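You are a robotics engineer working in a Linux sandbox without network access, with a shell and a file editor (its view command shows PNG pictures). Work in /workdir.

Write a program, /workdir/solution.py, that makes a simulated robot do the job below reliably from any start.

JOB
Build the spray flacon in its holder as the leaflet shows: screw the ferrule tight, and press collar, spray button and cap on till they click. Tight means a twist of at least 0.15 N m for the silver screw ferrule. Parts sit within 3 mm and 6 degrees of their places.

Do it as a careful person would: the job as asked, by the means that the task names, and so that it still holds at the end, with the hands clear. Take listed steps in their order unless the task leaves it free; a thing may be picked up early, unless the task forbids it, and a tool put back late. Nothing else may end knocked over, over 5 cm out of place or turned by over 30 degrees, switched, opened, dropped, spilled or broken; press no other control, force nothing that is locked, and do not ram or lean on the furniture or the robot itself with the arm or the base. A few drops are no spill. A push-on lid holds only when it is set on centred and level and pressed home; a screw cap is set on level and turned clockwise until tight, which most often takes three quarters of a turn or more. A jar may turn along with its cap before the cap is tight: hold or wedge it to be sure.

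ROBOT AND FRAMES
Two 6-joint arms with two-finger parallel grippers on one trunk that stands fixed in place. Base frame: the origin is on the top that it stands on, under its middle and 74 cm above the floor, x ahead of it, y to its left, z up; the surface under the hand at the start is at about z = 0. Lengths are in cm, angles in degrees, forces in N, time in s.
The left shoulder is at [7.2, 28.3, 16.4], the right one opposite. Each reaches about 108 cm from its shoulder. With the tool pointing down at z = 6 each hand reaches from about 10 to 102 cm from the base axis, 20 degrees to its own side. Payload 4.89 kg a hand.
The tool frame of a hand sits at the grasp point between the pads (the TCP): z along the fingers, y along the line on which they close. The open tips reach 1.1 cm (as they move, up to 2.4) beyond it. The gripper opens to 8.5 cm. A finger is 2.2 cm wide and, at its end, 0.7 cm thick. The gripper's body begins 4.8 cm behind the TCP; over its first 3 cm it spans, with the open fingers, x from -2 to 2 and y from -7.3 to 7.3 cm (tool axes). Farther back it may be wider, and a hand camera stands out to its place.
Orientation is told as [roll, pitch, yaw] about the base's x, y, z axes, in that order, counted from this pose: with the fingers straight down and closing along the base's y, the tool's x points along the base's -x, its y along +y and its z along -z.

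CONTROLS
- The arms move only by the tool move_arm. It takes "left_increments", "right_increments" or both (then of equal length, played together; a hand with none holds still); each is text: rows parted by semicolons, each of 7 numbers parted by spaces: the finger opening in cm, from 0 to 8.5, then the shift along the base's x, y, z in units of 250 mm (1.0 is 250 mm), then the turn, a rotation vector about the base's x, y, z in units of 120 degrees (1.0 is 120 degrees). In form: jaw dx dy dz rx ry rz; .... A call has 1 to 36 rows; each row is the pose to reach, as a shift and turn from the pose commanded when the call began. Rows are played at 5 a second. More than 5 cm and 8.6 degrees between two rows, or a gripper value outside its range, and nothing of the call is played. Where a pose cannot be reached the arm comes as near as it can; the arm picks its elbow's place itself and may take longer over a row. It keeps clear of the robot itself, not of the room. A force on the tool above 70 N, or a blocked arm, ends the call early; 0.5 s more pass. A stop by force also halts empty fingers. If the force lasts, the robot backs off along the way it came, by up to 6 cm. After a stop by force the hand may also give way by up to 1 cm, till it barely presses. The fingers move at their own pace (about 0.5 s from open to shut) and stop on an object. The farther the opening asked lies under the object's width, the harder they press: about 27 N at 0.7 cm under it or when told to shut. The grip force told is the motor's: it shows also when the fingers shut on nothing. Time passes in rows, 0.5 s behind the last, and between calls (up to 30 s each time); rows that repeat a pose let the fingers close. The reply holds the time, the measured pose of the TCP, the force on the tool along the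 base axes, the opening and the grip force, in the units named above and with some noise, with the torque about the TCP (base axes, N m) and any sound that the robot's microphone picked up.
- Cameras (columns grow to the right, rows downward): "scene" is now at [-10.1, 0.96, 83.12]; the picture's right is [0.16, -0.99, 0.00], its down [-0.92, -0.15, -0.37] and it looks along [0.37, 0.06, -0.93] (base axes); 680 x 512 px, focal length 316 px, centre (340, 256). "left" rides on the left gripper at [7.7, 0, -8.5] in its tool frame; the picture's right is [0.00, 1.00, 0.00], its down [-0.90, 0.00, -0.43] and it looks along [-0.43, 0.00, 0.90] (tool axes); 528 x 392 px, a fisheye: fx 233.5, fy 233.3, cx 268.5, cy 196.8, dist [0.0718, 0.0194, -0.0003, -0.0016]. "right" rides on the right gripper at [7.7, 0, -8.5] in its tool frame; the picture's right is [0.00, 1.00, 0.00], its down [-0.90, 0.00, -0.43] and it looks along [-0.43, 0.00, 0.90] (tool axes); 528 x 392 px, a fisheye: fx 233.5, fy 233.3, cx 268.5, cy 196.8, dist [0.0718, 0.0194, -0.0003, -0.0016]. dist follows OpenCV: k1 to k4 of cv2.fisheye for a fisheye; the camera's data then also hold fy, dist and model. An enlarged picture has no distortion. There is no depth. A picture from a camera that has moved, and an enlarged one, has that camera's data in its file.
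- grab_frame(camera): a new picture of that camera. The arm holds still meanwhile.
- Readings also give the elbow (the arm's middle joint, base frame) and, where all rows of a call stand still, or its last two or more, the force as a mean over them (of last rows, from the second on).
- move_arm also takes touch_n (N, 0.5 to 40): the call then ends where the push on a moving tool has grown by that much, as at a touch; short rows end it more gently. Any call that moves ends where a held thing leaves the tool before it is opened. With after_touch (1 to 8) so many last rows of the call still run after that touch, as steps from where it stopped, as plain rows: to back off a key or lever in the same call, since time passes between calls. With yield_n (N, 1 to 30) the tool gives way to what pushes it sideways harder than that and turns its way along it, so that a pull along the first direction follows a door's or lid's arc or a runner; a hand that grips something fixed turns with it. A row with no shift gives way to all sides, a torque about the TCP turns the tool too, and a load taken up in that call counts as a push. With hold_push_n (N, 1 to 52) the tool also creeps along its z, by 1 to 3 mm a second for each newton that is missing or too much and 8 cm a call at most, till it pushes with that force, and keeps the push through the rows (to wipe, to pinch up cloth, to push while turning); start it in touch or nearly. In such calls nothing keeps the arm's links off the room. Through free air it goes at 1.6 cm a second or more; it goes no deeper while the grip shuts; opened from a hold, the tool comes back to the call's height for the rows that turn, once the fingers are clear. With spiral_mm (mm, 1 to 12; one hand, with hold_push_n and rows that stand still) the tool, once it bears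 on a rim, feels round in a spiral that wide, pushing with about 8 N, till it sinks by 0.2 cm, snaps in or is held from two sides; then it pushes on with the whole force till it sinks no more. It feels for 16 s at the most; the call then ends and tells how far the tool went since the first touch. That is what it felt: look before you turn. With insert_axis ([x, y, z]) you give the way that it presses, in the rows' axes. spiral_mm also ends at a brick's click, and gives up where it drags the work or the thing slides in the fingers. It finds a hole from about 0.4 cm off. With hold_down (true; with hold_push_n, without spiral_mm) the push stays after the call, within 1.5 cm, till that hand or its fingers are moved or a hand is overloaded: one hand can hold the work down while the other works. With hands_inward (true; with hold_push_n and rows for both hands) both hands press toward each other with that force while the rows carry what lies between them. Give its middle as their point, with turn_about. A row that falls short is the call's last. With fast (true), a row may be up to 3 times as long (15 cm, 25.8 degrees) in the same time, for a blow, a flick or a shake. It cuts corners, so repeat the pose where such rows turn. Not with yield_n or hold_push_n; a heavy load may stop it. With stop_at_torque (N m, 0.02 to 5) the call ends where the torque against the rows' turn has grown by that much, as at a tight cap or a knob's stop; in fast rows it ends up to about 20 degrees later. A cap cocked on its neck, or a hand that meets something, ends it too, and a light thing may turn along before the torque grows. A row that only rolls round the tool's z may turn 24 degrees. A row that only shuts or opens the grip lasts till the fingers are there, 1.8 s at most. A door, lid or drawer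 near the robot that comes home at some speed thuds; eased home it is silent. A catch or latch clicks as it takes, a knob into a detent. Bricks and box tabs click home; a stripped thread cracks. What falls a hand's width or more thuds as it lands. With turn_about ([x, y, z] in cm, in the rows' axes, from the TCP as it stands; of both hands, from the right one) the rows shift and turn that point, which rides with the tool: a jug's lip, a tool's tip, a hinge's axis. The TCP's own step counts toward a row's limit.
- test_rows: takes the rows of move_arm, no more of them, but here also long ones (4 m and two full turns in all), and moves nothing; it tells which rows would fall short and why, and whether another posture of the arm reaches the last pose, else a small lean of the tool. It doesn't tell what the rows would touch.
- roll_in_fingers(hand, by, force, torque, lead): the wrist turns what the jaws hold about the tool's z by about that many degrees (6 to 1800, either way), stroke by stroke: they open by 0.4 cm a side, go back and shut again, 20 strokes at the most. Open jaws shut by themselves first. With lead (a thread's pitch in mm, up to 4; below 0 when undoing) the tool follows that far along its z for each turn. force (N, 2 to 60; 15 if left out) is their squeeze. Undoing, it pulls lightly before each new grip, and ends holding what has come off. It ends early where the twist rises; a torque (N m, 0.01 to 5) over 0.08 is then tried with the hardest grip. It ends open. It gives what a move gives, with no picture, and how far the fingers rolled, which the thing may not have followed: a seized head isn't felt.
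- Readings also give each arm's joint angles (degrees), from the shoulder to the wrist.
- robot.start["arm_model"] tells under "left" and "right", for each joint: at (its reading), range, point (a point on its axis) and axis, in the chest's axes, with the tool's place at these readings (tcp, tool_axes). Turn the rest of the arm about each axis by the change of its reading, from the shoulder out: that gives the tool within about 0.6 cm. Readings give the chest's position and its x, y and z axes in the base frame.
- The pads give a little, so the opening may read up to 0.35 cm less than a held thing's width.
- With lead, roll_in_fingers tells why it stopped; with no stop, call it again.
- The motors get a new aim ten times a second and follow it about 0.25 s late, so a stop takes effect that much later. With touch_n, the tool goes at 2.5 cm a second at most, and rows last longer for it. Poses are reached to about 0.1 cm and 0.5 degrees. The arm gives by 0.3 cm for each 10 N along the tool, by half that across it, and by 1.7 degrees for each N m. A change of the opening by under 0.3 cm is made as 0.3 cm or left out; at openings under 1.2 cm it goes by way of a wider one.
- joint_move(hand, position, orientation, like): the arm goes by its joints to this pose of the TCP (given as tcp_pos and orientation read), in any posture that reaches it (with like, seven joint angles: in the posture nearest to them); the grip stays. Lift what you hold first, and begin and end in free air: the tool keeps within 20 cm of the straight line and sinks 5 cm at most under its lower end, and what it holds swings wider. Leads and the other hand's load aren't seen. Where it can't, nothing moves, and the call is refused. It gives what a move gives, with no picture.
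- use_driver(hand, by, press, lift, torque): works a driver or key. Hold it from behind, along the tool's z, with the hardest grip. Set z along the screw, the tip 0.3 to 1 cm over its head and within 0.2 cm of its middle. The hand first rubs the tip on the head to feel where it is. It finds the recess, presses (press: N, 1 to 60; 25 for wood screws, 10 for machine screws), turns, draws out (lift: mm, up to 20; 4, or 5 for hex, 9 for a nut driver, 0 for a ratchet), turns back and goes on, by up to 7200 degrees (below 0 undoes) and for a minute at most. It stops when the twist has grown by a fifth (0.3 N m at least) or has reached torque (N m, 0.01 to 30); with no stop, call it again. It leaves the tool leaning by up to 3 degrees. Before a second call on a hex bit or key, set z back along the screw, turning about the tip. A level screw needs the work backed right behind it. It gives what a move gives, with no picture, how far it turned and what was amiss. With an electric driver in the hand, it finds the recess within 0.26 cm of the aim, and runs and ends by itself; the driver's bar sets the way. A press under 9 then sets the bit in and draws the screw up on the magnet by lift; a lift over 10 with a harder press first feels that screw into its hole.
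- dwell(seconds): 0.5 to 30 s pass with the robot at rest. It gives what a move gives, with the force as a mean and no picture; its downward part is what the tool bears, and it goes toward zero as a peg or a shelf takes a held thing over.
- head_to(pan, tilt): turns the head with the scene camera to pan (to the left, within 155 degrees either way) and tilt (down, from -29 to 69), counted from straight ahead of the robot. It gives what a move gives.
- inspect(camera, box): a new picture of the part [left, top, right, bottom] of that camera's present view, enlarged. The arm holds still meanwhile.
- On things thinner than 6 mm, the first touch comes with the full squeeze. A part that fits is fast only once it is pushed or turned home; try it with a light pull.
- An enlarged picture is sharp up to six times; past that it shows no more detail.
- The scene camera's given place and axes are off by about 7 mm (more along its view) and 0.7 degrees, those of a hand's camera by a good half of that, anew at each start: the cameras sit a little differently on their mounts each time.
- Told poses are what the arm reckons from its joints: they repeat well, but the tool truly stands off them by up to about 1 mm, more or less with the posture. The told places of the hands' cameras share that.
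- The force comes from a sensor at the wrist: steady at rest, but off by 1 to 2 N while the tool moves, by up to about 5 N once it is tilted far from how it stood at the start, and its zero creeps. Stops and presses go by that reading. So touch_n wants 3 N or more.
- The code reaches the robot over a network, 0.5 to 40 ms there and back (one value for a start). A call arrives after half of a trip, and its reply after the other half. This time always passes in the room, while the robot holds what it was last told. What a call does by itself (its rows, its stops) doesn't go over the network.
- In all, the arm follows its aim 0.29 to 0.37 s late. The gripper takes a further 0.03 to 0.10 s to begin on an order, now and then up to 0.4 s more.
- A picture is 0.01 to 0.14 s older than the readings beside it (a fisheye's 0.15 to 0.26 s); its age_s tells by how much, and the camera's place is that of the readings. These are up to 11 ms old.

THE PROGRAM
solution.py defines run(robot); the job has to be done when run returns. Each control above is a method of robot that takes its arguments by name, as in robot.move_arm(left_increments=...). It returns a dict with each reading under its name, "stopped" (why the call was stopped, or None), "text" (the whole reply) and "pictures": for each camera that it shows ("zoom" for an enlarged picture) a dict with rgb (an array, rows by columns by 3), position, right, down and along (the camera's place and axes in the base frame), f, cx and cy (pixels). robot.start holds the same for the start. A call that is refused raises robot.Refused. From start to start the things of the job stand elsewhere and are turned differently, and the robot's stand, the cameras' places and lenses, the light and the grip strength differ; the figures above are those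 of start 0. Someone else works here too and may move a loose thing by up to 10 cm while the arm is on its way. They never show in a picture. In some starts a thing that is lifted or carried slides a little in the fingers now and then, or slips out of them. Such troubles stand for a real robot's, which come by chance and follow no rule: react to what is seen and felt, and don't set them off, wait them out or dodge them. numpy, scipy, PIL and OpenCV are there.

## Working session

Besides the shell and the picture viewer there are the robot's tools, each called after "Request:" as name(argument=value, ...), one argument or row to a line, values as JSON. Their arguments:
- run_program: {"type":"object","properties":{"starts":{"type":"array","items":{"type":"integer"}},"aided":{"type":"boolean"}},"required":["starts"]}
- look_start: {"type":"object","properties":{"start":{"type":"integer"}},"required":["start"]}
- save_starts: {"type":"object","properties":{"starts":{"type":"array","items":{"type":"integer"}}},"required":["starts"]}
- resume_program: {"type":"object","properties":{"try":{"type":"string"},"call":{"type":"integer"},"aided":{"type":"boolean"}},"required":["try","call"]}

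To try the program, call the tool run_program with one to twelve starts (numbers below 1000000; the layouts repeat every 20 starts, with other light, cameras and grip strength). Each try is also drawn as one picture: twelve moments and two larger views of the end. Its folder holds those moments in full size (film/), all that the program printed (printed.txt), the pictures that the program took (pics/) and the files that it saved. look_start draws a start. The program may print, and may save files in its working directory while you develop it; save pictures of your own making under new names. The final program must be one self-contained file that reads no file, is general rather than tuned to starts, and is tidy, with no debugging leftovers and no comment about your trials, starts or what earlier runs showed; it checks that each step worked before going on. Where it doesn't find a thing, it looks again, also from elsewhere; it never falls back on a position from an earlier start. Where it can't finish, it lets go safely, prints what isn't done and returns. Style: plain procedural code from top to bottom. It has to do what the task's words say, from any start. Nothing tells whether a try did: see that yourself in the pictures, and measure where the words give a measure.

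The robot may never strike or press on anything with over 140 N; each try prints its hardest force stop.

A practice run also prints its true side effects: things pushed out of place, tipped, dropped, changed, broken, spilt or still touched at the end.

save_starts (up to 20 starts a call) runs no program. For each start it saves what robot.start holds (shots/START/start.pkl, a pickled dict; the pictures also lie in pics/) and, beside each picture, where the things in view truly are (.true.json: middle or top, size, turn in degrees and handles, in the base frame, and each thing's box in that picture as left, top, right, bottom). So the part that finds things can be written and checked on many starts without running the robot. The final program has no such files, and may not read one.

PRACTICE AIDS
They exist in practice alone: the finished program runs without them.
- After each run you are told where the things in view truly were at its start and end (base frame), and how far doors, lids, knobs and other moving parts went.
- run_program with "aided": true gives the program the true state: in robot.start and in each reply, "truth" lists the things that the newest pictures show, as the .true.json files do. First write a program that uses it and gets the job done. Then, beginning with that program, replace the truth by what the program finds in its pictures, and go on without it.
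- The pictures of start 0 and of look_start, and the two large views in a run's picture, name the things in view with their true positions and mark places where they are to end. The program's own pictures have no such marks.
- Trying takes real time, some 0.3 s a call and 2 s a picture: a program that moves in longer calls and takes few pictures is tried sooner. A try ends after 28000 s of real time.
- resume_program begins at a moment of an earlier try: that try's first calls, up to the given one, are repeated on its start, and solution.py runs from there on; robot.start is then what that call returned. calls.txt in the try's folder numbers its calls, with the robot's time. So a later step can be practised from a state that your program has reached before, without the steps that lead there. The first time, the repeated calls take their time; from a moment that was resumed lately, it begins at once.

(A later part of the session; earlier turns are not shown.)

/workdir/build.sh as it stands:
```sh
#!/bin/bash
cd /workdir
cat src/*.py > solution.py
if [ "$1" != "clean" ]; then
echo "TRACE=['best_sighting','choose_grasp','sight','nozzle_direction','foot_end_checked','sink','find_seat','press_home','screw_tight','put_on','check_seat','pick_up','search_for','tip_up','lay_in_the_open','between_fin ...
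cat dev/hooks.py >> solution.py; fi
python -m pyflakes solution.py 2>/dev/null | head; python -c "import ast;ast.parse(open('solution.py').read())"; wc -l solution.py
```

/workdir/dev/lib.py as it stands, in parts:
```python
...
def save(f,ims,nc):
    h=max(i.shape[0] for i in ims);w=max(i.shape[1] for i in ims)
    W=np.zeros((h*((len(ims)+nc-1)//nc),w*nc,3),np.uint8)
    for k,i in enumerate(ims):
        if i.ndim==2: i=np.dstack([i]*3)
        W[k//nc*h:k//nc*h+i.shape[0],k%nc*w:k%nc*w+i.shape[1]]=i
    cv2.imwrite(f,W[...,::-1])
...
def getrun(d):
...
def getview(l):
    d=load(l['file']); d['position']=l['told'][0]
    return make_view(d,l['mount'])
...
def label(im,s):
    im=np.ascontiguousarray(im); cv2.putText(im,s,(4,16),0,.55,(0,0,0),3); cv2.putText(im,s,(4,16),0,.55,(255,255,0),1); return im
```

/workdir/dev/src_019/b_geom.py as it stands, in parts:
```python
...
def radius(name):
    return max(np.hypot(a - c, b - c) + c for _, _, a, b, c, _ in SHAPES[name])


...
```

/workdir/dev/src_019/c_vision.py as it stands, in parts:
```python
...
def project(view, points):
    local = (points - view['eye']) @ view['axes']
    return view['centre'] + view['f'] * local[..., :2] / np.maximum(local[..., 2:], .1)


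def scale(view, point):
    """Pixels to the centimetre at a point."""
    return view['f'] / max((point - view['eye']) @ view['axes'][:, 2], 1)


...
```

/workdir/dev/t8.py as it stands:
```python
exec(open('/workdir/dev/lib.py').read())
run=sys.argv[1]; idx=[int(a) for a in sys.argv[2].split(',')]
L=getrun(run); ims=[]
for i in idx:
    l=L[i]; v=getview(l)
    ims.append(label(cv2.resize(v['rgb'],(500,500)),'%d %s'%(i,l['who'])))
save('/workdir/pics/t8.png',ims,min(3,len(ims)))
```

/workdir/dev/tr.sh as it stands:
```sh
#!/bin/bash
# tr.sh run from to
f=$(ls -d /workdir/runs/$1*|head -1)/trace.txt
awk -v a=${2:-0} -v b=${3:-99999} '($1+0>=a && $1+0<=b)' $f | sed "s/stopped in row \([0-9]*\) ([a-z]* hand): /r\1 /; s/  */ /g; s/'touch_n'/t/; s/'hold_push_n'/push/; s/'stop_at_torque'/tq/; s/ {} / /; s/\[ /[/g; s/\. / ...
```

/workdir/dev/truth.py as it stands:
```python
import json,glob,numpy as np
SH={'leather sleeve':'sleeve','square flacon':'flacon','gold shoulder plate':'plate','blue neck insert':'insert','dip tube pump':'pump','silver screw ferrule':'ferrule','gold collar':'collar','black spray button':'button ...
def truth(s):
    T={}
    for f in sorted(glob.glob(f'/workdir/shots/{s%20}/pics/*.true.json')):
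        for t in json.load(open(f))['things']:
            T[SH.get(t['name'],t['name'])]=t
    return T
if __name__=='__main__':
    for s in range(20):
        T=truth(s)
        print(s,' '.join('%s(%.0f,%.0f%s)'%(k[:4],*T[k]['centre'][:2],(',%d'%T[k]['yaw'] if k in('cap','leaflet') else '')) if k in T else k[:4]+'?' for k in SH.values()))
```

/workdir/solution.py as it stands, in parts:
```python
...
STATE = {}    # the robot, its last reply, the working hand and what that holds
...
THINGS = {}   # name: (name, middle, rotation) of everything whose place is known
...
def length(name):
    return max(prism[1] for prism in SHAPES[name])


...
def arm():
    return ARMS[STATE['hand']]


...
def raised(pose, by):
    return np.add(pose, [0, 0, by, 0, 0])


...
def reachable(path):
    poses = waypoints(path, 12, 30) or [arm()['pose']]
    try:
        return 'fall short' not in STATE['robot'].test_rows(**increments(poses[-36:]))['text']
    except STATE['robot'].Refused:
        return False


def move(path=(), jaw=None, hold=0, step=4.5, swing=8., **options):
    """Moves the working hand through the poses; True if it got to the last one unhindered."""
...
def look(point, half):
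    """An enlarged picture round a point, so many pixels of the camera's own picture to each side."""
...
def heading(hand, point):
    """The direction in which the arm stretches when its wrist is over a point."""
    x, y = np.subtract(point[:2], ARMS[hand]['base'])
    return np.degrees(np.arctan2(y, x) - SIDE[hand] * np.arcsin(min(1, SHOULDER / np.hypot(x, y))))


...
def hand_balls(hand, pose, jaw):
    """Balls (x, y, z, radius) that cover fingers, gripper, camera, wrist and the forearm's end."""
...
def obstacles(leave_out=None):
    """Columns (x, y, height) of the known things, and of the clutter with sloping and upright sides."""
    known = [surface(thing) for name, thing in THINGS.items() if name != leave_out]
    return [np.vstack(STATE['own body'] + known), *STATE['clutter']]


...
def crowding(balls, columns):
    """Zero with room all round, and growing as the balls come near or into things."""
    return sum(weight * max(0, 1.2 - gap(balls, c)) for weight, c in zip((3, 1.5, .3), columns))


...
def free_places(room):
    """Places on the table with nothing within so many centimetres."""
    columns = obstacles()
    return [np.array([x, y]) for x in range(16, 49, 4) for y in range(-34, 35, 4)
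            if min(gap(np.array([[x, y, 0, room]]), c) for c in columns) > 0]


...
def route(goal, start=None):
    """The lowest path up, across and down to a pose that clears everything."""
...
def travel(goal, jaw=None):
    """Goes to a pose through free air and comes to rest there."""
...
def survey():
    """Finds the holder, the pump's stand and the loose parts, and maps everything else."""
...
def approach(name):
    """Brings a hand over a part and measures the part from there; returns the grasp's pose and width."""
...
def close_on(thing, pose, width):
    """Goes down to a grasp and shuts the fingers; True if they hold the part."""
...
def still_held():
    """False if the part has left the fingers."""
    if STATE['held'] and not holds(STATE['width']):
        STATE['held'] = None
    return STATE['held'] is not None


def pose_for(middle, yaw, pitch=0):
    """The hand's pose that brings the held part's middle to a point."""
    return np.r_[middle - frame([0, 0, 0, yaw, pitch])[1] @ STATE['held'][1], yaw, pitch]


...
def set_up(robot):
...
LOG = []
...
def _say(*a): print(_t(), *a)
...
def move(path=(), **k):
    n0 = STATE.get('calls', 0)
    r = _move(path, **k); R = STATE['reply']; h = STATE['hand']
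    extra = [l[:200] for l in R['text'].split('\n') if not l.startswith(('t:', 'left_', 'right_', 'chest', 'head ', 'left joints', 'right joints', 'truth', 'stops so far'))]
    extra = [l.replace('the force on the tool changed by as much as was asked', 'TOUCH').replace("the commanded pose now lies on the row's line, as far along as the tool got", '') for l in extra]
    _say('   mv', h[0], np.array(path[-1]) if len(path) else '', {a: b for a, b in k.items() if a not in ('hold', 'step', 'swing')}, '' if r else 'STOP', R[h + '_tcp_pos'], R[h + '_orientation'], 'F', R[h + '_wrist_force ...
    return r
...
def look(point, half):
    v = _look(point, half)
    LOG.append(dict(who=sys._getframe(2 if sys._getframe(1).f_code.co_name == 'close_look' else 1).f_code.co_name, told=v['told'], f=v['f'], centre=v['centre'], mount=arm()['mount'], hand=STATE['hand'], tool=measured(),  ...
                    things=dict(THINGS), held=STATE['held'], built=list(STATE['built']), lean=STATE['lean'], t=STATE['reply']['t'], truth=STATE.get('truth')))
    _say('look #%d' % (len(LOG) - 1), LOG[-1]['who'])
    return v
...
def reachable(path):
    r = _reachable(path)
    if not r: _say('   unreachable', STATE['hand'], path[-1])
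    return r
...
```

```bash
cd /workdir && echo 49; dev/tr.sh 020_start49 140 200 170| head -50; echo 51; dev/tr.sh 020_start51 108 175 170 | head -70
```

```text
49
 141.1 mv l {'jaw': 5.279999999999999} [23.09, -8.46, 9.93] [0.0, 0.0, -89.1] F [0.0, 0.0, 0.2] T 0.03 w 5.33 0.1 
 142.4 mv l [23.07 -8.45 13.23 -89.16 0] [23.08, -8.49, 13.21] [0.0, 0.0, -89.1] F [-0.3, -0.1, -0.4] T 0.0 w 5.33 0.0 
 142.4 look #23 check_seat
 142.4 refine check_seat 0.82 plate@[23.09 -8.5 8.1] y90.7 t0.0 d [0 -0.02 0]
 142.4 check_seat (plate) -> True
 142.4 choose_grasp (insert@[20.89 3.58 0.75] y0.0 t0.0) -> ([20.89 3.58 3.24 -90 0], 1.82)
 145.2 mv l [20.89 3.58 7 -90 0] [20.86, 3.63, 7.03] [0.2, 0.1, -90.0] F [0.1, -0.1, 0.3] T 0.02 w 3.25 0.1 
 145.2 look #24 approach
 145.2 refine sight 0.83 insert@[20.82 3.65 0.75] y0.0 t0.0 d [0.04 -0.05 0]
 145.2 sight (view, insert) -> insert@[20.82 3.65 0.75] y0.0 t0.0
 146.9 mv l [20.82 3.65 4.49 -90 0] [20.84, 3.66, 4.48] [0.2, 0.1, -90.0] F [0.0, -0.1, 0.5] T 0.03 w 3.25 0.1 
 148.6 mv l [20.82 3.65 3.24 -90 0] {t: 6} [20.84, 3.65, 3.29] [0.2, 0.1, -90.0] F [0.2, -0.1, 0.7] T 0.03 w 3.25 0.1 
 148.6 look #25 between_fingers
 148.6 refine between_fingers 0.81 insert@[20.8 3.66 0.75] y0.0 t0.0 d [-0.02 0.02 0]
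 148.6 between_fingers (insert@[20.82 3.65 0.75] y0.0 t0.0) -> insert@[20.8 3.66 0.75] y0.0 t0.0
 149.9 mv l {'jaw': 0} [20.84, 3.65, 3.29] [0.2, 0.1, -90.0] F [0.1, -0.2, 0.8] T 0.02 w 1.8 33.8 
 150.8 mv l [20.82 3.65 4.74 -90 0] [20.83, 3.64, 4.74] [-0.2, 0.1, -90.0] F [0.4, -0.2, -0.5] T 0.01 w 1.8 33.5 
 150.8 pick_up (insert) -> True
 153.1 mv l [23.09 -8.51 14.99 -90 0] [23.09, -8.53, 14.98] [-0.2, 0.1, -90.0] F [0.1, 0.4, 0.4] T 0.0 w 1.75 34.0 
 153.1 look #26 measure_in_hand
 153.1 in hand insert@[23.08 -8.52 12.44] y0.0 t0.4 d [0 0 0] dyaw 0.0 above 2.39 [([23.1, -8.4, 12.7], 0)]
 154.6 mv l [23.09 -8.51 14.99 -90 0] [23.09, -8.53, 14.97] [-0.2, 0.1, -90.0] F [0.2, 0.4, 0.2] T 0.01 w 1.75 33.5 
 157.3 mv l [23.09 -8.51 12.01 -90 0] {t: 5} STOP [23.09, -8.5, 12.47] [-0.3, 0.0, -90.0] F [-0.2, 0.0, 1.8] T 0.02 w 1.75 34.2 ['r10 TOUCH; ']
 157.3 sink (insert) -> True
 157.3 find_seat (insert, -90.00) -> True
 157.3 put_on (insert) -> True
 158.5 mv l {'jaw': 3.2199999999999998} [23.09, -8.5, 12.47] [-0.3, 0.0, -90.0] F [0.1, 0.0, 0.7] T 0.02 w 3.2 0.0 
 159.8 mv l [23.09 -8.51 15.18 -90 0] [23.1, -8.5, 15.2] [-0.2, 0.0, -90.0] F [0.1, 0.0, -0.3] T -0.01 w 3.2 0.1 
 159.8 look #27 check_seat
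 159.8 refine check_seat 0.96 insert@[23.12 -8.53 10.05] y90.7 t0.0 d [-0.01 0.01 0]
 159.8 check_seat (insert) -> True
 159.8 choose_grasp (pump@[32.08 5.24 5.75] y0.0 t0.0) -> ([32.08 5.24 11.14 -75 0], 1.84)
 162.2 mv l [32.08 5.24 16.4 -75 0] [32.08, 5.27, 16.39] [0.3, 0.0, -74.9] F [0.0, -0.5, 0.0] T 0.02 w 3.2 0.1 
 162.2 look #28 approach
 162.2 refine sight 0.85 stand@[32.12 5.35 3.88] y0.0 t0.0 d [0.03 -0.03 0]
 162.2 refine sight 0.61 pump@[32.02 5.38 5.75] y0.0 t0.0 d [-0.01 0.02 0]
 162.2 sight (view, pump) -> pump@[32.02 5.38 5.75] y0.0 t0.0
 163.9 mv l [32.02 5.38 13.89 -75 0] [32.02, 5.36, 13.88] [0.3, 0.0, -74.9] F [0.1, -0.1, 0.4] T 0.03 w 3.2 0.1 
 166.1 mv l [32.02 5.38 11.14 -75 0] {t: 6} [32.03, 5.34, 11.16] [0.3, 0.0, -74.9] F [-0.1, 0.2, 0.5] T 0.03 w 3.2 0.0 
 166.1 look #29 between_fingers
 166.1 refine between_fingers 0.58 pump@[32.01 5.36 5.75] y0.0 t0.0 d [-0.01 0.02 0]
 166.1 between_fingers (pump@[32.02 5.38 5.75] y0.0 t0.0) -> pump@[32.01 5.36 5.75] y0.0 t0.0
 167.5 mv l {'jaw': 0} [32.03, 5.34, 11.18] [0.3, 0.0, -74.9] F [0.1, 0.0, 1.1] T 0.02 w 1.8 34.0 
 169.2 mv l [32.02 5.38 20.14 -75 0] [31.99, 5.38, 20.13] [0.0, 0.1, -74.9] F [0.1, -0.3, -0.3] T 0.0 w 1.8 33.6 
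 169.2 pick_up (pump) -> True
 170.4 mv l [23.12 -8.55 22.88 -90 0] STOP [28.27, -0.47, 22.83] [0.2, 0.1, -81.5] F [0.4, 0.3, 0.3] T 0.01 w 0.0 27.6 ['heard: thud', 'r3 the held thing left the tool; t
 170.4 put_on (pump) -> False
 174.2 mv l [46 -18 28 0 0] [46.0, -17.99, 28.01] [-0.2, 0.0, 0.2] F [-0.7, 0.4, 0.1] T 0.02 w 8.53 0.1 
 174.2 look #30 overviews
 174.2 best_sighting ((view), pump) -> None
51
 108.8 mv l [37.95 1.62 7.46 -91.11 0] {t: 5} STOP [37.98, 1.55, 8.06] [0.2, -0.1, -91.2] F [-0.3, 0.0, 0.1] T 0.0 w 3.19 39.4 ['r18 TOUCH; ']
 108.8 sink (flacon) -> True
 108.8 find_seat (flacon, -91.11) -> True
 108.8 put_on (flacon) -> True
 109.9 mv l {'jaw': 4.6} [37.98, 1.65, 8.04] [0.2, -0.1, -91.2] F [-0.5, 0.0, -0.1] T 0.0 w 4.64 0.0 
 111.3 mv l [37.95 1.62 14.69 -91.11 0] [37.94, 1.64, 14.69] [-0.1, 0.2, -91.2] F [-0.3, -0.2, -0.4] T -0.02 w 4.64 0.1 
 111.3 look #19 check_seat
 111.3 refine check_seat 0.58 flacon@[37.98 1.55 5.7] y89.5 t0.0 d [0.02 -0 0]
 111.3 check_seat (flacon) -> True
 111.3 choose_grasp (plate@[28.77 17.62 0.6] y26.7 t0.0) -> ([28.77 17.62 2.49 -153.26 0], 3.88)
 114.6 mv l [28.77 17.62 6.7 -153.26 0] [28.72, 17.57, 6.72] [0.1, -0.3, -153.1] F [-0.6, 0.1, 0.3] T 0.0 w 5.32 0.0 
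 114.6 look #20 approach
 114.6 refine sight 0.76 plate@[28.75 17.61 0.6] y26.0 t0.0 d [-0.02 -0.01 0]
 114.6 sight (view, plate) -> plate@[28.75 17.61 0.6] y26.0 t0.0
 116.3 mv l [28.75 17.61 4.04 -153.98 0] [28.76, 17.62, 4.02] [0.1, -0.3, -153.8] F [-0.4, 0.1, 0.1] T 0.01 w 5.32 0.2 
 118.1 mv l [28.75 17.61 2.49 -153.98 0] {t: 6} [28.81, 17.56, 2.48] [0.2, 0.2, -154.3] F [-0.7, 0.1, 0.1] T 0.01 w 5.32 0.2 
 118.1 look #21 between_fingers
 118.1 refine between_fingers 0.81 plate@[28.73 17.62 0.6] y26.5 t0.0 d [-0.01 -0.03 0]
 118.1 between_fingers (plate@[28.75 17.61 0.6] y26.0 t0.0) -> plate@[28.73 17.62 0.6] y26.5 t0.0
 119.5 mv l {'jaw': 0} [28.81, 17.56, 2.49] [0.3, 0.1, -154.3] F [-0.5, 0.0, 0.6] T 0.0 w 3.91 39.4 
 120.3 mv l [28.75 17.61 3.99 -153.98 0] [28.78, 17.6, 3.99] [0.3, 0.1, -154.3] F [-0.7, -0.1, -0.3] T -0.02 w 3.91 38.9 
 120.3 pick_up (plate) -> True
 121.9 mv l [37.98 1.59 14.19 -91.29 0] STOP [31.0, 13.74, 14.19] [0.0, 0.2, -138.7] F [-0.6, 0.2, -0.2] T 0.0 w 0.0 30.7 ['heard: thud', 'r6 the held thing left the tool
 121.9 put_on (plate) -> False
 127.4 mv l [46 -18 28 0 0] [45.96, -18.01, 27.99] [0.2, 0.1, -0.1] F [-0.4, 0.1, -0.3] T -0.01 w 8.51 0.0 
 127.4 look #22 overviews
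 127.4 best_sighting ((view), plate) -> None
 129.4 mv l [28 -18 28 0 0] [28.05, -17.97, 27.96] [-0.3, 0.0, -0.1] F [-0.4, 0.1, -0.2] T 0.0 w 8.51 0.1 
 129.4 look #23 overviews
 129.4 best_sighting ((view), plate) -> None
 132.5 mv l [28 18 28 0 0] [28.0, 17.95, 27.98] [0.0, 0.0, -0.1] F [-0.3, -0.3, -0.1] T -0.01 w 8.51 0.0 
 132.5 look #24 overviews
 132.5 best_sighting ((view), plate) -> plate@[32.11 7.21 0.6] y12.3 t0.0
 132.5 search_for (plate) -> None
 132.5 choose_grasp (plate@[32.11 7.21 0.6] y12.3 t0.0) -> ([32.11 7.21 2.49 12.31 0], 3.88)
 135.7 mv l [32.11 7.21 6.7 12.31 0] [32.17, 7.26, 6.74] [0.1, 0.0, 12.4] F [-0.4, -0.1, -0.1] T 0.02 w 5.32 0.0 
 135.7 look #25 approach
 135.7 refine sight 0.60 plate@[32.19 7.44 0.6] y11.8 t0.0 d [-0.04 -0 0]
 135.7 sight (view, plate) -> plate@[32.19 7.44 0.6] y11.8 t0.0
 137.4 mv l [32.19 7.44 4.04 11.77 0] [32.2, 7.42, 4.1] [0.1, 0.0, 11.9] F [-0.6, 0.0, 0.2] T 0.01 w 5.32 0.0 
 139.0 mv l [32.19 7.44 2.49 11.77 0] {t: 6} STOP [32.17, 7.41, 2.81] [0.0, 0.0, 11.9] F [-0.5, 0.5, 1.0] T -0.01 w 5.32 0.1 ['r5 TOUCH; ']
 139.8 mv l [32.19 7.44 6.7 11.77 0] [32.16, 7.44, 6.75] [0.0, -0.1, 11.9] F [-0.5, -0.1, -0.6] T -0.01 w 5.32 0.1 
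 139.8 pick_up (plate) -> False
 139.8 choose_grasp (plate@[32.19 7.44 0.6] y11.8 t0.0) -> ([32.19 7.44 2.49 11.77 0], 3.88)
 140.9 mv l [32.19 7.44 6.7 11.77 0] [32.16, 7.44, 6.72] [0.1, 0.0, 11.9] F [-0.6, -0.1, -0.4] T -0.01 w 5.32 0.1 
 140.9 look #26 approach
 140.9 refine sight 0.61 plate@[32.17 7.45 0.6] y12.9 t0.0 d [-0.01 0.02 0]
 140.9 sight (view, plate) -> plate@[32.17 7.45 0.6] y12.9 t0.0
 142.6 mv l [32.17 7.45 4.04 12.91 0] [32.2, 7.39, 4.08] [0.1, 0.0, 12.9] F [-0.6, 0.1, 0.0] T 0.01 w 5.32 0.1 
 144.1 mv l [32.17 7.45 2.49 12.91 0] {t: 6} STOP [32.19, 7.42, 2.82] [0.0, 0.0, 12.9] F [-0.7, 0.3, 1.1] T 0.0 w 5.32 0.4 ['r5 TOUCH; ']
 144.9 mv l [32.17 7.45 6.7 12.91 0] [32.19, 7.42, 6.68] [0.0, -0.1, 12.9] F [-0.7, 0.2, -0.7] T -0.01 w 5.32 0.0 
 144.9 pick_up (plate) -> False
 144.9 choose_grasp (plate@[32.17 7.45 0.6] y12.9 t0.0) -> ([32.17 7.45 2.49 12.91 0], 3.88)
 146.0 mv l [32.17 7.45 6.7 12.91 0] [32.18, 7.42, 6.71] [0.1, 0.0, 12.9] F [-0.6, 0.0, -0.6] T -0.02 w 5.32 0.1 
 146.0 look #27 approach
 146.0 refine sight 0.63 plate@[32.17 7.47 0.6] y12.7 t0.0 d [-0.01 0.02 0]
 146.0 sight (view, plate) -> plate@[32.17 7.47 0.6] y12.7 t0.0
 147.7 mv l [32.17 7.47 4.04 12.74 0] [32.18, 7.49, 4.09] [0.1, 0.0, 12.9] F [-0.7, 0.2, -0.2] T 0.01 w 5.32 0.1 
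 149.3 mv l [32.17 7.47 2.49 12.74 0] {t: 6} STOP [32.19, 7.47, 2.84] [0.0, 0.0, 12.9] F [-0.5, 0.0, 1.4] T 0.0 w 5.32 0.1 ['r6 TOUCH; ']
 150.2 mv l [32.17 7.47 6.7 12.74 0] [32.14, 7.48, 6.65] [0.0, -0.1, 12.9] F [-0.8, -0.3, -0.9] T -0.02 w 5.32 0.0 
 150.2 pick_up (plate) -> False
 150.2 choose_grasp (plate@[32.17 7.47 0.6] y12.7 t0.0) -> ([32.17 7.47 2.49 12.74 0], 3.88)
 151.2 mv l [32.17 7.47 6.7 12.74 0] [32.15, 7.47, 6.68] [0.1, 0.0, 12.9] F [-0.7, -0.2, -0.8] T -0.02 w 5.32 0.1 
 151.2 look #28 approach
 151.2 refine sight 0.59 plate@[32.23 7.33 0.6] y13.9 t0.0 d [-0.05 -0.03 0]
 151.2 sight (view, plate) -> plate@[32.23 7.33 0.6] y13.9 t0.0
 152.9 mv l [32.23 7.33 4.04 13.85 0] [32.28, 7.29, 4.03] [0.1, 0.0, 13.9] F [-0.6, 0.2, -0.1] T 0.02 w 5.32 0.1 
 154.4 mv l [32.23 7.33 2.49 13.85 0] {t: 6} STOP [32.24, 7.31, 2.83] [0.0, 0.0, 13.9] F [-0.7, 0.4, 0.9] T 0.0 w 5.32 0.3 ['r5 TOUCH; ']
 155.2 mv l [32.23 7.33 6.7 13.85 0] [32.24, 7.31, 6.71] [0.0, -0.1, 13.9] F [-0.6, 0.0, -0.7] T -0.01 w 5.32 0.1 
 155.2 pick_up (plate) -> False
```

```bash
cd /workdir && python dev/t8.py 020_start51 24,25,26 && cp pics/t8.png pics/t8a.png; python dev/t8.py 020_start49 29,31,32; python -c "
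import cv2,numpy as np
a=cv2.imread('/workdir/pics/t8a.png');b=cv2.imread('/workdir/pics/t8.png');cv2.imwrite('/workdir/pics/t8.png',np.vstack([a,b]))"; grep -n "left the tool" runs/020_*/trace.txt | cut -c1-420; grep -n -B2 -A2 "left the tool" runs/020_start49/calls.txt | cut -c1-300; python - <<'E'
exec(open('/workdir/dev/lib.py').read())
for run,i in (('020_start51',25),('020_start49',31)):
    print([t for t in getrun(run)[i]['truth'] if any(k in t['name'] for k in('plate','button','pump'))])
E
```

```text
runs/020_start49/trace.txt:167: 170.4    mv l [ 23.12  -8.55  22.88 -90.     0.  ] {} STOP [28.27, -0.47, 22.83] [0.2, 0.1, -81.5] F [0.4, 0.3, 0.3] T 0.01 w 0.0 27.6 ['heard: thud', 'stopped in row 3 (left hand): the held thing left the tool; the commanded pose is now the measured one']
runs/020_start51/trace.txt:114: 121.9    mv l [ 37.98   1.59  14.19 -91.29   0.  ] {} STOP [31.0, 13.74, 14.19] [0.0, 0.2, -138.7] F [-0.6, 0.2, -0.2] T 0.0 w 0.0 30.7 ['heard: thud', 'stopped in row 6 (left hand): the held thing left the tool; the commanded pose is now the measured one']
[{'name': 'gold shoulder plate', 'centre': [31.9, 7.3, 1.6], 'size': [5.5, 3.9, 1.2], 'yaw': 13.0, 'tilt': 160, 'foot_top_z': [0.0, 3.1]}, {'name': 'dip tube pump', 'centre': [47.0, 15.5, 5.8], 'size': [1.8, 1.8, 10.3], 'yaw': -90.0, 'tilt': 0, 'foot_top_z': [0.6, 10.9]}, {'name': 'black spray button', 'centre': [32.9, 8.2, 0.7], 'size': [1.4, 1.4, 1.4], 'yaw': -43.0, 'tilt': 90, 'foot_top_z': [-0.2, 1.5]}]
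[{'name': 'gold shoulder plate', 'centre': [23.1, -8.4, 8.1], 'size': [5.5, 3.9, 1.2], 'yaw': -89.0, 'tilt': 0, 'foot_top_z': [7.5, 8.7]}, {'name': 'dip tube pump', 'centre': [32.0, 5.5, 5.8], 'size': [1.8, 1.8, 10.3], 'yaw': -93.0, 'tilt': 3, 'foot_top_z': [0.6, 10.9]}, {'name': 'black spray button', 'centre': [33.2, -17.9, 0.7], 'size': [1.4, 1.4, 1.4], 'yaw': -165.0, 'tilt': 0, 'foot_top_z': [0.0, 1.4]}]
```

View /workdir/pics/t8.png

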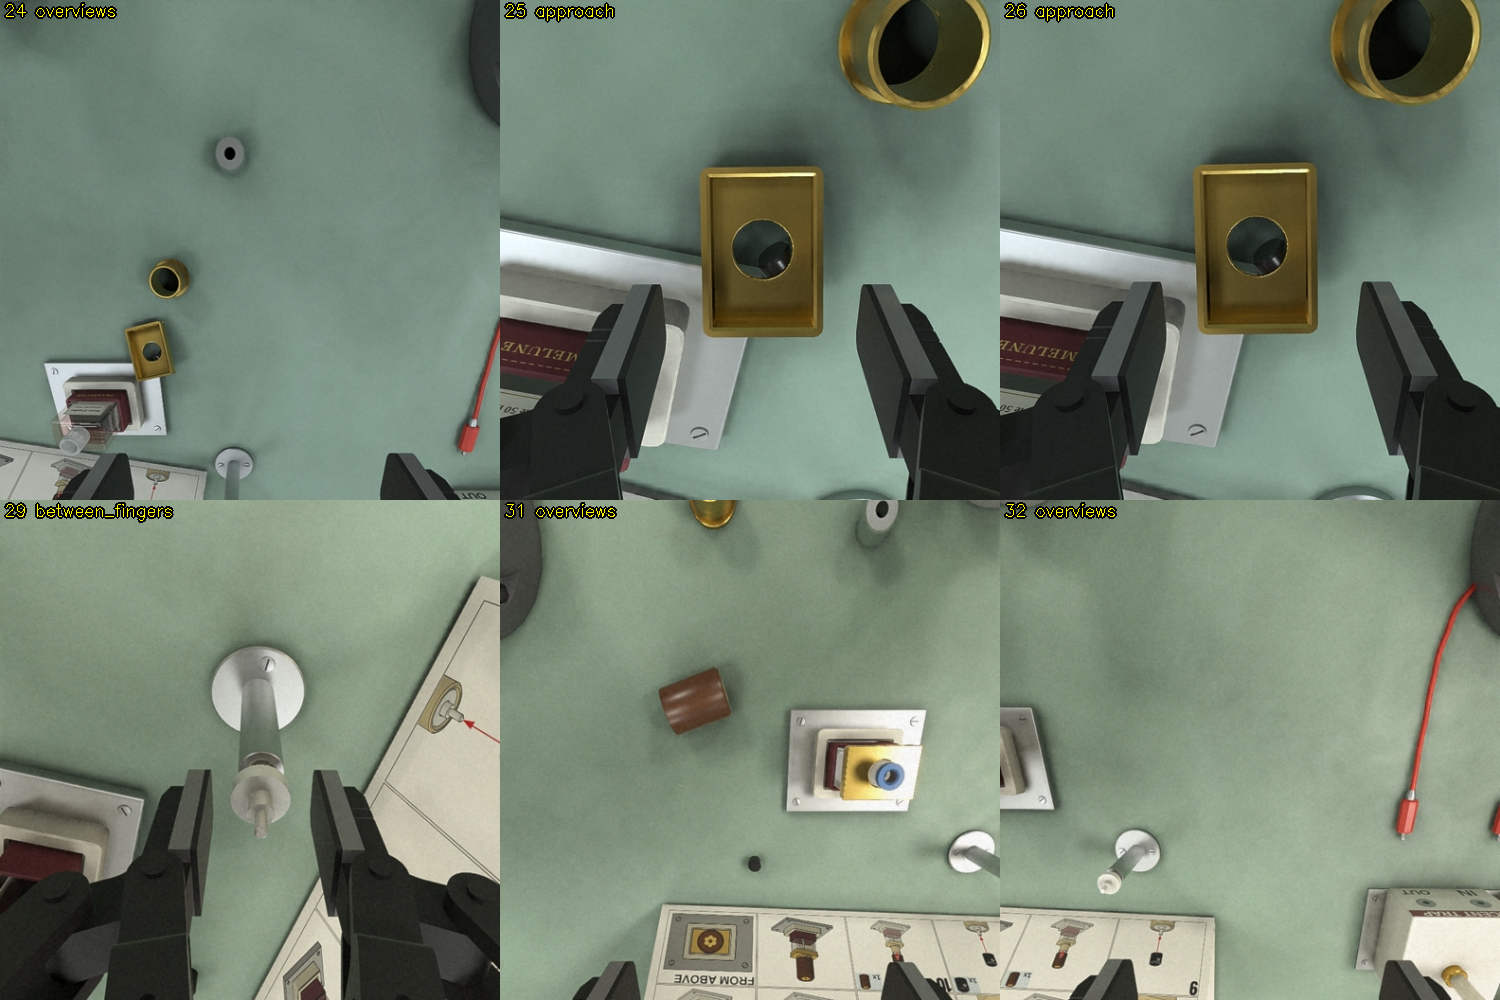

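```bash
cd /workdir && dev/tr.sh 020_start53 300 400 150 | tail -12; cat > dev/drop.py <<'E'

# ================= DROP DATA =================
def _run(robot):
    set_up(robot); survey()
    rng = np.random.default_rng(int(abs(robot.start['left_tcp_pos'][0]) * 100))
    for name in ['plate','sleeve','collar','ferrule','insert','button','cap','flacon','pump']:
        try:
            pose, width = approach(name)
            if not close_on(THINGS[name], pose, width): continue
            move([raised(pose, 9 if name == 'pump' else 1.5)], step=2)
            if not still_held(): continue
            places = next(p for p in (free_places(r) for r in (11, 9, 7, 5, 4)) if len(p) > 2); rng.shuffle(places)
            for xy in places:
                goal = pose_for(np.r_[xy, length(name) / 2 + rng.uniform(6, 11)], heading(STATE['hand'], xy) + rng.uniform(-90, 90), rng.choice([0, -30, 30]))
                if reachable(route(goal)) and crowding(hand_balls(STATE['hand'], goal, 8), obstacles()) < .1: break
            travel(goal); _say('DROP', name, goal)
            STATE['held'] = None; move(jaw=width + 2, hold=8)
            travel(np.r_[xy, 28, 0, 0], 8.5); look(np.r_[xy[0] - 2, xy[1], 0], 125); LOG[-1]['who'] = 'over:' + name
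            T = [t for t in STATE['truth'] if t['name'].split()[-1] == name]
            if not T: _say('LOST', name); continue
            c = np.array(T[0]['centre']); _say('LIES', T[0], 'moved', np.linalg.norm(c[:2] - xy))
            THINGS[name] = name, np.r_[c[:2], length(name) / 2], np.eye(3)
            y0 = heading(STATE['hand'], c) + rng.uniform(-110, -60)
            for yaw in (y0, y0 + 180):
                goal = np.r_[c[:2], T[0]['foot_top_z'][1] + 5.5, yaw, 0]
                while crowding(hand_balls(STATE['hand'], goal, 5), obstacles(name)) > .1 and goal[2] < 25: goal[2] += 2
                if reachable(route(goal)):
                    travel(goal, width + 1.4); look(c, 110); LOG[-1]['who'] = 'near:' + name
        except RuntimeError as e: _say('ERR', e)
    move([raised(arm()['pose'], 8)])
E
./build.sh; cat dev/drop.py >> solution.py
```

```text
 311.4 mv l {'jaw': 2.78} [33.02, -8.57, 15.09] [-0.1, -0.1, -2.4] F [-0.7, -0.9, -1.0] T -0.02 w 2.76 0.1 
 312.6 mv l [33.01 -8.57 18.03 -2.36 0] [32.98, -8.54, 17.94] [-0.1, -0.1, -2.4] F [-0.1, -0.8, 0.5] T -0.03 w 2.76 0.2 
 312.6 look #47 check_seat
 312.6 refine check_seat 0.78 button@[33.12 -8.47 12.86] y88.2 t0.0 d [0.03 0 0]
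 312.6 check_seat (button) -> True
 312.6 unreachable left [25.8 -40.79 2.99 -60.17 0]
 312.6 unreachable left [25.8 -40.79 2.99 -60.17 0]
 321.0 mv l [-19.96 86.75 40 135 0] [-19.97, 86.69, 40.06] [0.2, 0.2, 135.2] F [-0.1, -1.2, -0.2] T -0.02 w 2.76 0.0 
 325.6 mv r [42.49 -41.14 40 -20 0] [42.5, -41.14, 40.01] [-0.1, 0.4, -20.0] F [0.3, 0.0, 0.0] T 0.01 w 8.53 0.1 
 325.6 unreachable right [25.8 -40.79 2.99 -60.17 0]
 325.6 unreachable right [25.8 -40.79 2.99 119.83 0]
 326.7 mv r [42.49 -41.14 48 -20 0] [42.52, -41.14, 48.03] [0.0, 0.2, -20.0] F [0.1, -0.1, -0.2] T 0.02 w 8.53 0.0 
1435 solution.py
```

Request:
run_program(
  starts=[66,67,68,70,72,60],
  aided=true,
)

```text
start 66: the program ran to its end; ended at 341 s after 202 calls; force stops 0; side effects: none; picture: runs/021_start66/film.png
truly, at the start (base frame, cm): leather sleeve middle [40.0, 13.8, 1.8], turned -149.0 degrees; square flacon middle [20.6, 3.8, 4.5], turned 81.0 degrees; gold shoulder plate middle [36.4, 27.1, 0.6], turned -75.0 degrees; blue neck insert middle [24.6, 17.9, 0.8], turned 117.0 degrees; dip tube pump middle [47.0, 10.5, 5.8], turned -90.0 degrees; silver screw ferrule middle [29.8, -1.7, 1.3], turned 49.0 degrees; gold collar middle [22.8, -22.6, 1.6], turned 90.0 degrees; black spray button middle [14.8, -4.8, 0.7], turned 158.0 degrees; walnut cap middle [21.2, -3.9, 1.9], turned 126.0 degrees; red hose coupling middle [42.9, 38.5, 0.8], turned -90.0 degrees; flacon leaflet middle [60.3, 2.3, 13.3], turned -89.0 degrees; red hose coupling middle [42.9, 48.5, 0.8], turned -90.0 degrees; blue hose coupling middle [42.9, 56.5, 0.8], turned -90.0 degrees
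truly, at the end (base frame, cm): leather sleeve middle [15.0, -27.7, 1.8], turned -53.0 degrees; square flacon middle [20.0, -2.2, 4.5], turned 64.0 degrees; gold shoulder plate middle [37.1, -21.8, 0.6], turned -72.0 degrees; blue neck insert middle [39.9, -34.0, 0.8], turned 156.0 degrees; dip tube pump middle [15.5, 8.3, 0.6], turned -39.0 degrees; silver screw ferrule middle [26.6, 28.5, 1.2], turned 139.0 degrees; gold collar middle [37.0, 16.8, 1.6], turned 27.0 degrees; black spray button middle [26.9, -40.5, 0.7], turned -46.0 degrees; walnut cap middle [36.0, 30.0, 1.9], turned 84.0 degrees; red hose coupling middle [42.9, 38.5, 0.8], turned -90.0 degrees; flacon leaflet middle [60.3, 2.3, 13.3], turned -89.0 degrees
 real 458 cpu 24

start 67: the program ran to its end; ended at 354 s after 205 calls; force stops 0; side effects: none; picture: runs/021_start67/film.png
truly, at the start (base frame, cm): leather sleeve middle [47.3, 31.5, 1.8], turned 123.0 degrees; square flacon middle [36.4, 25.5, 4.5], turned 140.0 degrees; gold shoulder plate middle [29.7, -8.7, 0.6], turned 153.0 degrees; blue neck insert middle [22.3, 5.5, 0.8], turned 53.0 degrees; dip tube pump middle [47.0, 15.5, 5.8], turned -90.0 degrees; silver screw ferrule middle [42.7, -11.0, 1.3], turned -108.0 degrees; gold collar middle [17.5, -1.9, 1.6], turned 53.0 degrees; black spray button middle [48.3, -18.7, 0.7], turned -86.0 degrees; walnut cap middle [27.8, 6.6, 1.9], turned -92.0 degrees; flacon leaflet middle [62.3, -1.8, 13.3], turned -88.0 degrees; red hose coupling middle [42.9, 43.5, 0.8], turned -90.0 degrees; red hose coupling middle [42.9, 53.5, 0.8], turned -90.0 degrees; blue hose coupling middle [42.9, 61.5, 0.8], turned -90.0 degrees
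truly, at the end (base frame, cm): leather sleeve middle [21.4, -36.5, 1.8], turned -66.0 degrees; square flacon middle [24.0, -2.2, 4.5], turned 108.0 degrees; gold shoulder plate middle [32.3, -17.5, 0.6], turned 47.0 degrees; blue neck insert middle [19.9, 18.0, 0.8], turned 134.0 degrees; dip tube pump middle [33.7, 20.4, 0.6], turned -94.0 degrees; silver screw ferrule middle [31.9, -28.6, 1.3], turned 107.0 degrees; gold collar middle [21.2, -22.7, 1.7], turned -4.0 degrees; black spray button middle [43.7, -11.5, 0.7], turned -140.0 degrees; walnut cap middle [43.2, -31.8, 1.9], turned -162.0 degrees; red hose coupling middle [42.9, 43.5, 0.8], turned -90.0 degrees; flacon leaflet middle [62.3, -1.8, 13.3], turned -88.0 degrees; red hose coupling middle [42.9, 53.5, 0.8], turned -90.0 degrees; blue hose coupling middle [42.9, 61.5, 0.8], turned -90.0 degrees
 real 496 cpu 27

start 68: the program ran to its end; ended at 320 s after 197 calls; force stops 0; side effects: none; picture: runs/021_start68/film.png
truly, at the start (base frame, cm): leather sleeve middle [11.4, 26.1, 1.8], turned -83.0 degrees; square flacon middle [38.0, 30.5, 4.5], turned 120.0 degrees; gold shoulder plate middle [34.5, 40.7, 0.6], turned -53.0 degrees; blue neck insert middle [21.7, 18.7, 0.8], turned -126.0 degrees; dip tube pump middle [47.0, 25.5, 5.8], turned -90.0 degrees; silver screw ferrule middle [30.3, -5.5, 1.3], turned -169.0 degrees; gold collar middle [56.2, -7.1, 1.6], turned -169.0 degrees; black spray button middle [49.1, 6.0, 0.7], turned -156.0 degrees; walnut cap middle [28.2, 17.0, 1.9], turned -146.0 degrees; red hose coupling middle [42.9, 53.5, 0.8], turned -90.0 degrees; red hose coupling middle [42.9, 63.5, 0.8], turned -90.0 degrees; blue hose coupling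 middle [42.9, 71.5, 0.8], turned -90.0 degrees; flacon leaflet middle [64.2, 22.0, 13.3], turned -90.0 degrees
truly, at the end (base frame, cm): leather sleeve middle [28.6, -8.9, 2.0], turned 14.0 degrees; square flacon middle [36.1, 26.0, 4.5], turned 151.0 degrees; gold shoulder plate middle [38.3, -16.7, 0.6], turned -108.0 degrees; blue neck insert middle [15.2, -30.3, 0.8], turned 156.0 degrees; dip tube pump middle [28.4, 1.0, 0.6], turned 173.0 degrees; silver screw ferrule middle [40.6, -30.2, 1.2], turned 77.0 degrees; gold collar middle [0.2, -8.1, 1.6], turned -153.0 degrees; black spray button middle [29.5, 7.8, 0.7], turned -158.0 degrees; walnut cap middle [21.8, -24.6, 1.9], turned -42.0 degrees; flacon leaflet middle [64.2, 22.0, 13.3], turned -90.0 degrees
 real 454 cpu 25

start 70: the program ran to its end; ended at 329 s after 198 calls; force stops 0; side effects: none; picture: runs/021_start70/film.png
truly, at the start (base frame, cm): leather sleeve middle [40.8, 13.1, 1.8], turned 6.0 degrees; square flacon middle [24.5, -6.9, 4.5], turned 172.0 degrees; gold shoulder plate middle [29.3, 11.5, 0.6], turned -122.0 degrees; blue neck insert middle [49.2, 28.1, 0.8], turned 174.0 degrees; dip tube pump middle [47.0, 15.5, 5.8], turned -90.0 degrees; silver screw ferrule middle [48.8, -2.7, 1.3], turned 152.0 degrees; gold collar middle [18.1, -14.8, 1.6], turned 47.0 degrees; black spray button middle [29.3, -23.4, 0.7], turned -122.0 degrees; walnut cap middle [20.1, 2.7, 1.9], turned -89.0 degrees; flacon leaflet middle [63.9, -4.4, 13.3], turned -85.0 degrees; red hose coupling middle [42.9, 43.5, 0.8], turned -90.0 degrees; red hose coupling middle [42.9, 53.5, 0.8], turned -90.0 degrees; blue hose coupling middle [42.9, 61.5, 0.8], turned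 -90.0 degrees
truly, at the end (base frame, cm): leather sleeve middle [39.3, -28.3, 2.4], turned 82.0 degrees; square flacon middle [34.7, -9.6, 1.6], turned 50.0 degrees; gold shoulder plate middle [38.0, -32.5, 0.6], turned -149.0 degrees; blue neck insert middle [32.0, 18.2, 0.8], turned 52.0 degrees; dip tube pump middle [3.4, 17.3, 0.6], turned -126.0 degrees; silver screw ferrule middle [30.7, 37.5, 1.2], turned 79.0 degrees; gold collar middle [19.4, -20.6, 1.6], turned 81.0 degrees; walnut cap middle [47.8, 30.3, 1.9], turned -146.0 degrees
 real 446 cpu 25

start 72: the program ran to its end; ended at 346 s after 202 calls; force stops 0; side effects: none; picture: runs/021_start72/film.png
truly, at the start (base frame, cm): leather sleeve middle [26.8, 19.3, 1.8], turned -24.0 degrees; square flacon middle [41.4, -0.8, 4.5], turned -44.0 degrees; gold shoulder plate middle [35.2, 32.4, 0.6], turned 159.0 degrees; blue neck insert middle [14.8, 19.3, 0.8], turned -160.0 degrees; dip tube pump middle [47.0, 25.5, 5.8], turned -90.0 degrees; silver screw ferrule middle [29.7, 9.3, 1.3], turned -80.0 degrees; gold collar middle [17.9, -14.9, 1.6], turned 132.0 degrees; black spray button middle [46.5, 10.2, 0.7], turned 162.0 degrees; walnut cap middle [49.6, -2.8, 1.9], turned 140.0 degrees; flacon leaflet middle [65.3, 10.3, 13.3], turned -90.0 degrees; red hose coupling middle [42.9, 53.5, 0.8], turned -90.0 degrees; red hose coupling middle [42.9, 63.5, 0.8], turned -90.0 degrees; blue hose coupling middle [42.9, 71.5, 0.8], turned -90.0 degrees
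truly, at the end (base frame, cm): leather sleeve middle [34.7, 38.1, 1.8], turned -107.0 degrees; square flacon middle [45.4, -30.3, 4.5], turned 6.0 degrees; gold shoulder plate middle [40.1, -13.6, 0.6], turned -173.0 degrees; blue neck insert middle [28.4, 12.8, 0.8], turned -62.0 degrees; dip tube pump middle [24.2, 29.5, 0.6], turned 174.0 degrees; silver screw ferrule middle [19.6, 0.3, 1.3], turned -50.0 degrees; gold collar middle [20.7, -9.3, 1.6], turned 44.0 degrees; black spray button middle [19.0, -30.3, 0.7], turned 42.0 degrees; walnut cap middle [47.4, -48.3, 1.9], turned 33.0 degrees; red hose coupling middle [42.9, 53.5, 0.8], turned -90.0 degrees; red hose coupling middle [42.9, 63.5, 0.8], turned -90.0 degrees
 real 488 cpu 26

start 60: the program ran to its end; ended at 322 s after 194 calls; force stops 0; side effects: none; picture: runs/021_start60/film.png
truly, at the start (base frame, cm): leather sleeve middle [25.2, 13.1, 1.8], turned -178.0 degrees; square flacon middle [35.7, -6.0, 4.5], turned -8.0 degrees; gold shoulder plate middle [41.0, 0.1, 0.6], turned 173.0 degrees; blue neck insert middle [27.6, 18.5, 0.8], turned 151.0 degrees; dip tube pump middle [42.0, 20.5, 5.8], turned -90.0 degrees; silver screw ferrule middle [23.6, -8.2, 1.3], turned -94.0 degrees; gold collar middle [23.8, 0.2, 1.6], turned -23.0 degrees; black spray button middle [15.5, 6.0, 0.7], turned -8.0 degrees; walnut cap middle [37.0, -20.8, 1.9], turned 65.0 degrees; flacon leaflet middle [56.2, 7.8, 13.3], turned -90.0 degrees; red hose coupling middle [37.9, 48.5, 0.8], turned -90.0 degrees
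truly, at the end (base frame, cm): leather sleeve middle [28.0, 33.9, 1.8], turned 123.0 degrees; square flacon middle [45.7, -26.2, 2.4], turned 27.0 degrees; gold shoulder plate middle [43.0, -35.8, 0.6], turned 121.0 degrees; blue neck insert middle [27.5, 21.6, 0.8], turned 139.0 degrees; dip tube pump middle [17.0, 23.4, 0.6], turned -157.0 degrees; silver screw ferrule middle [23.5, -32.9, 1.3], turned 108.0 degrees; gold collar middle [22.4, -15.2, 1.7], turned 116.0 degrees; black spray button middle [21.4, 16.4, 0.7], turned -5.0 degrees; walnut cap middle [20.2, 2.2, 1.9], turned -42.0 degrees; red hose coupling middle [37.9, 48.5, 0.8], turned -90.0 degrees; flacon leaflet middle [56.2, 7.8, 13.3], turned -90.0 degrees; red hose coupling middle [37.9, 58.5, 0.8], turned -90.0 degrees
 real 459 cpu 24
```

```bash
cd /workdir; python - <<'E'
import glob,re,collections
D=collections.defaultdict(list)
for f in sorted(glob.glob('runs/021_*/trace.txt')):
    for l in open(f):
        if 'LIES' in l:
            t=eval(l[l.index('{'):l.index('}')+1]); D[t['name'].split()[-1]].append('%3d°/%4.1f'%(t['tilt'],float(l.split()[-1])))
        if 'LOST' in l or 'ERR' in l or 'left the tool' in l: print(f,l[:100].strip())
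for k,v in D.items(): print(k.ljust(8),'  '.join(v))
E
cat > dev/t19.py <<'E'
exec(open('/workdir/dev/lib.py').read())
ims=[]
for name in sys.argv[1].split(','):
  for d in sorted(glob.glob('/workdir/runs/021_*')):
    L=getrun(d.split('/')[-1]); 
    for i,l in enumerate(L):
        if l['who']=='near:'+name:
            v=getview(l); t=[x for x in l['truth'] if x['name'].split()[-1]==name]
            if not t: continue
            c=np.array(t[0]['centre']); u=project(v,c); h=(np.hypot(radius(name),length(name)/2)+.4)*scale(v,c); k=200/(2*h)
            im=cv2.resize(v['rgb'],None,fx=k,fy=k,interpolation=cv2.INTER_CUBIC); x,y=(u*k).astype(int)
            im=cv2.copyMakeBorder(im,100,100,100,100,0)[y:y+200,x:x+200]
            ims.append(label(im,'%s:%d %d'%(d[-2:],i,t[0]['tilt'])))
            if name in('sleeve','plate','cap','flacon','pump'): break
save('/workdir/pics/t19.png',ims,9)
E
python dev/t19.py sleeve,plate,cap,flacon,pump,collar,ferrule,insert,button
```

```text
plate      0°/ 3.5    0°/ 4.0    0°/ 0.6    0°/ 3.2    0°/ 2.5    0°/ 0.4
sleeve     0°/ 0.1  180°/14.4    0°/14.6   90°/12.6  166°/10.3  180°/13.8
collar    97°/ 3.7    0°/ 1.6   97°/ 3.5    0°/16.9    0°/ 2.7    0°/ 1.8
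ferrule    0°/ 1.2   90°/ 2.1  180°/ 4.3   90°/ 0.6   90°/ 1.2  180°/ 4.3
insert    69°/ 0.6    0°/ 0.1    0°/ 0.1  180°/ 4.4    0°/ 0.2  180°/ 5.2
button    90°/11.7   90°/ 6.6   90°/10.5   90°/15.0    0°/ 0.0   90°/ 5.0
cap       90°/ 0.3   90°/ 0.0   90°/ 2.3   90°/ 3.4   90°/ 0.4   89°/16.1
flacon    90°/10.6    0°/ 0.2    0°/ 0.2    0°/ 0.1   90°/ 6.9    0°/ 2.6
pump      85°/ 2.8   85°/ 1.8   85°/ 2.3   85°/ 9.8   85°/23.5   85°/17.5
```

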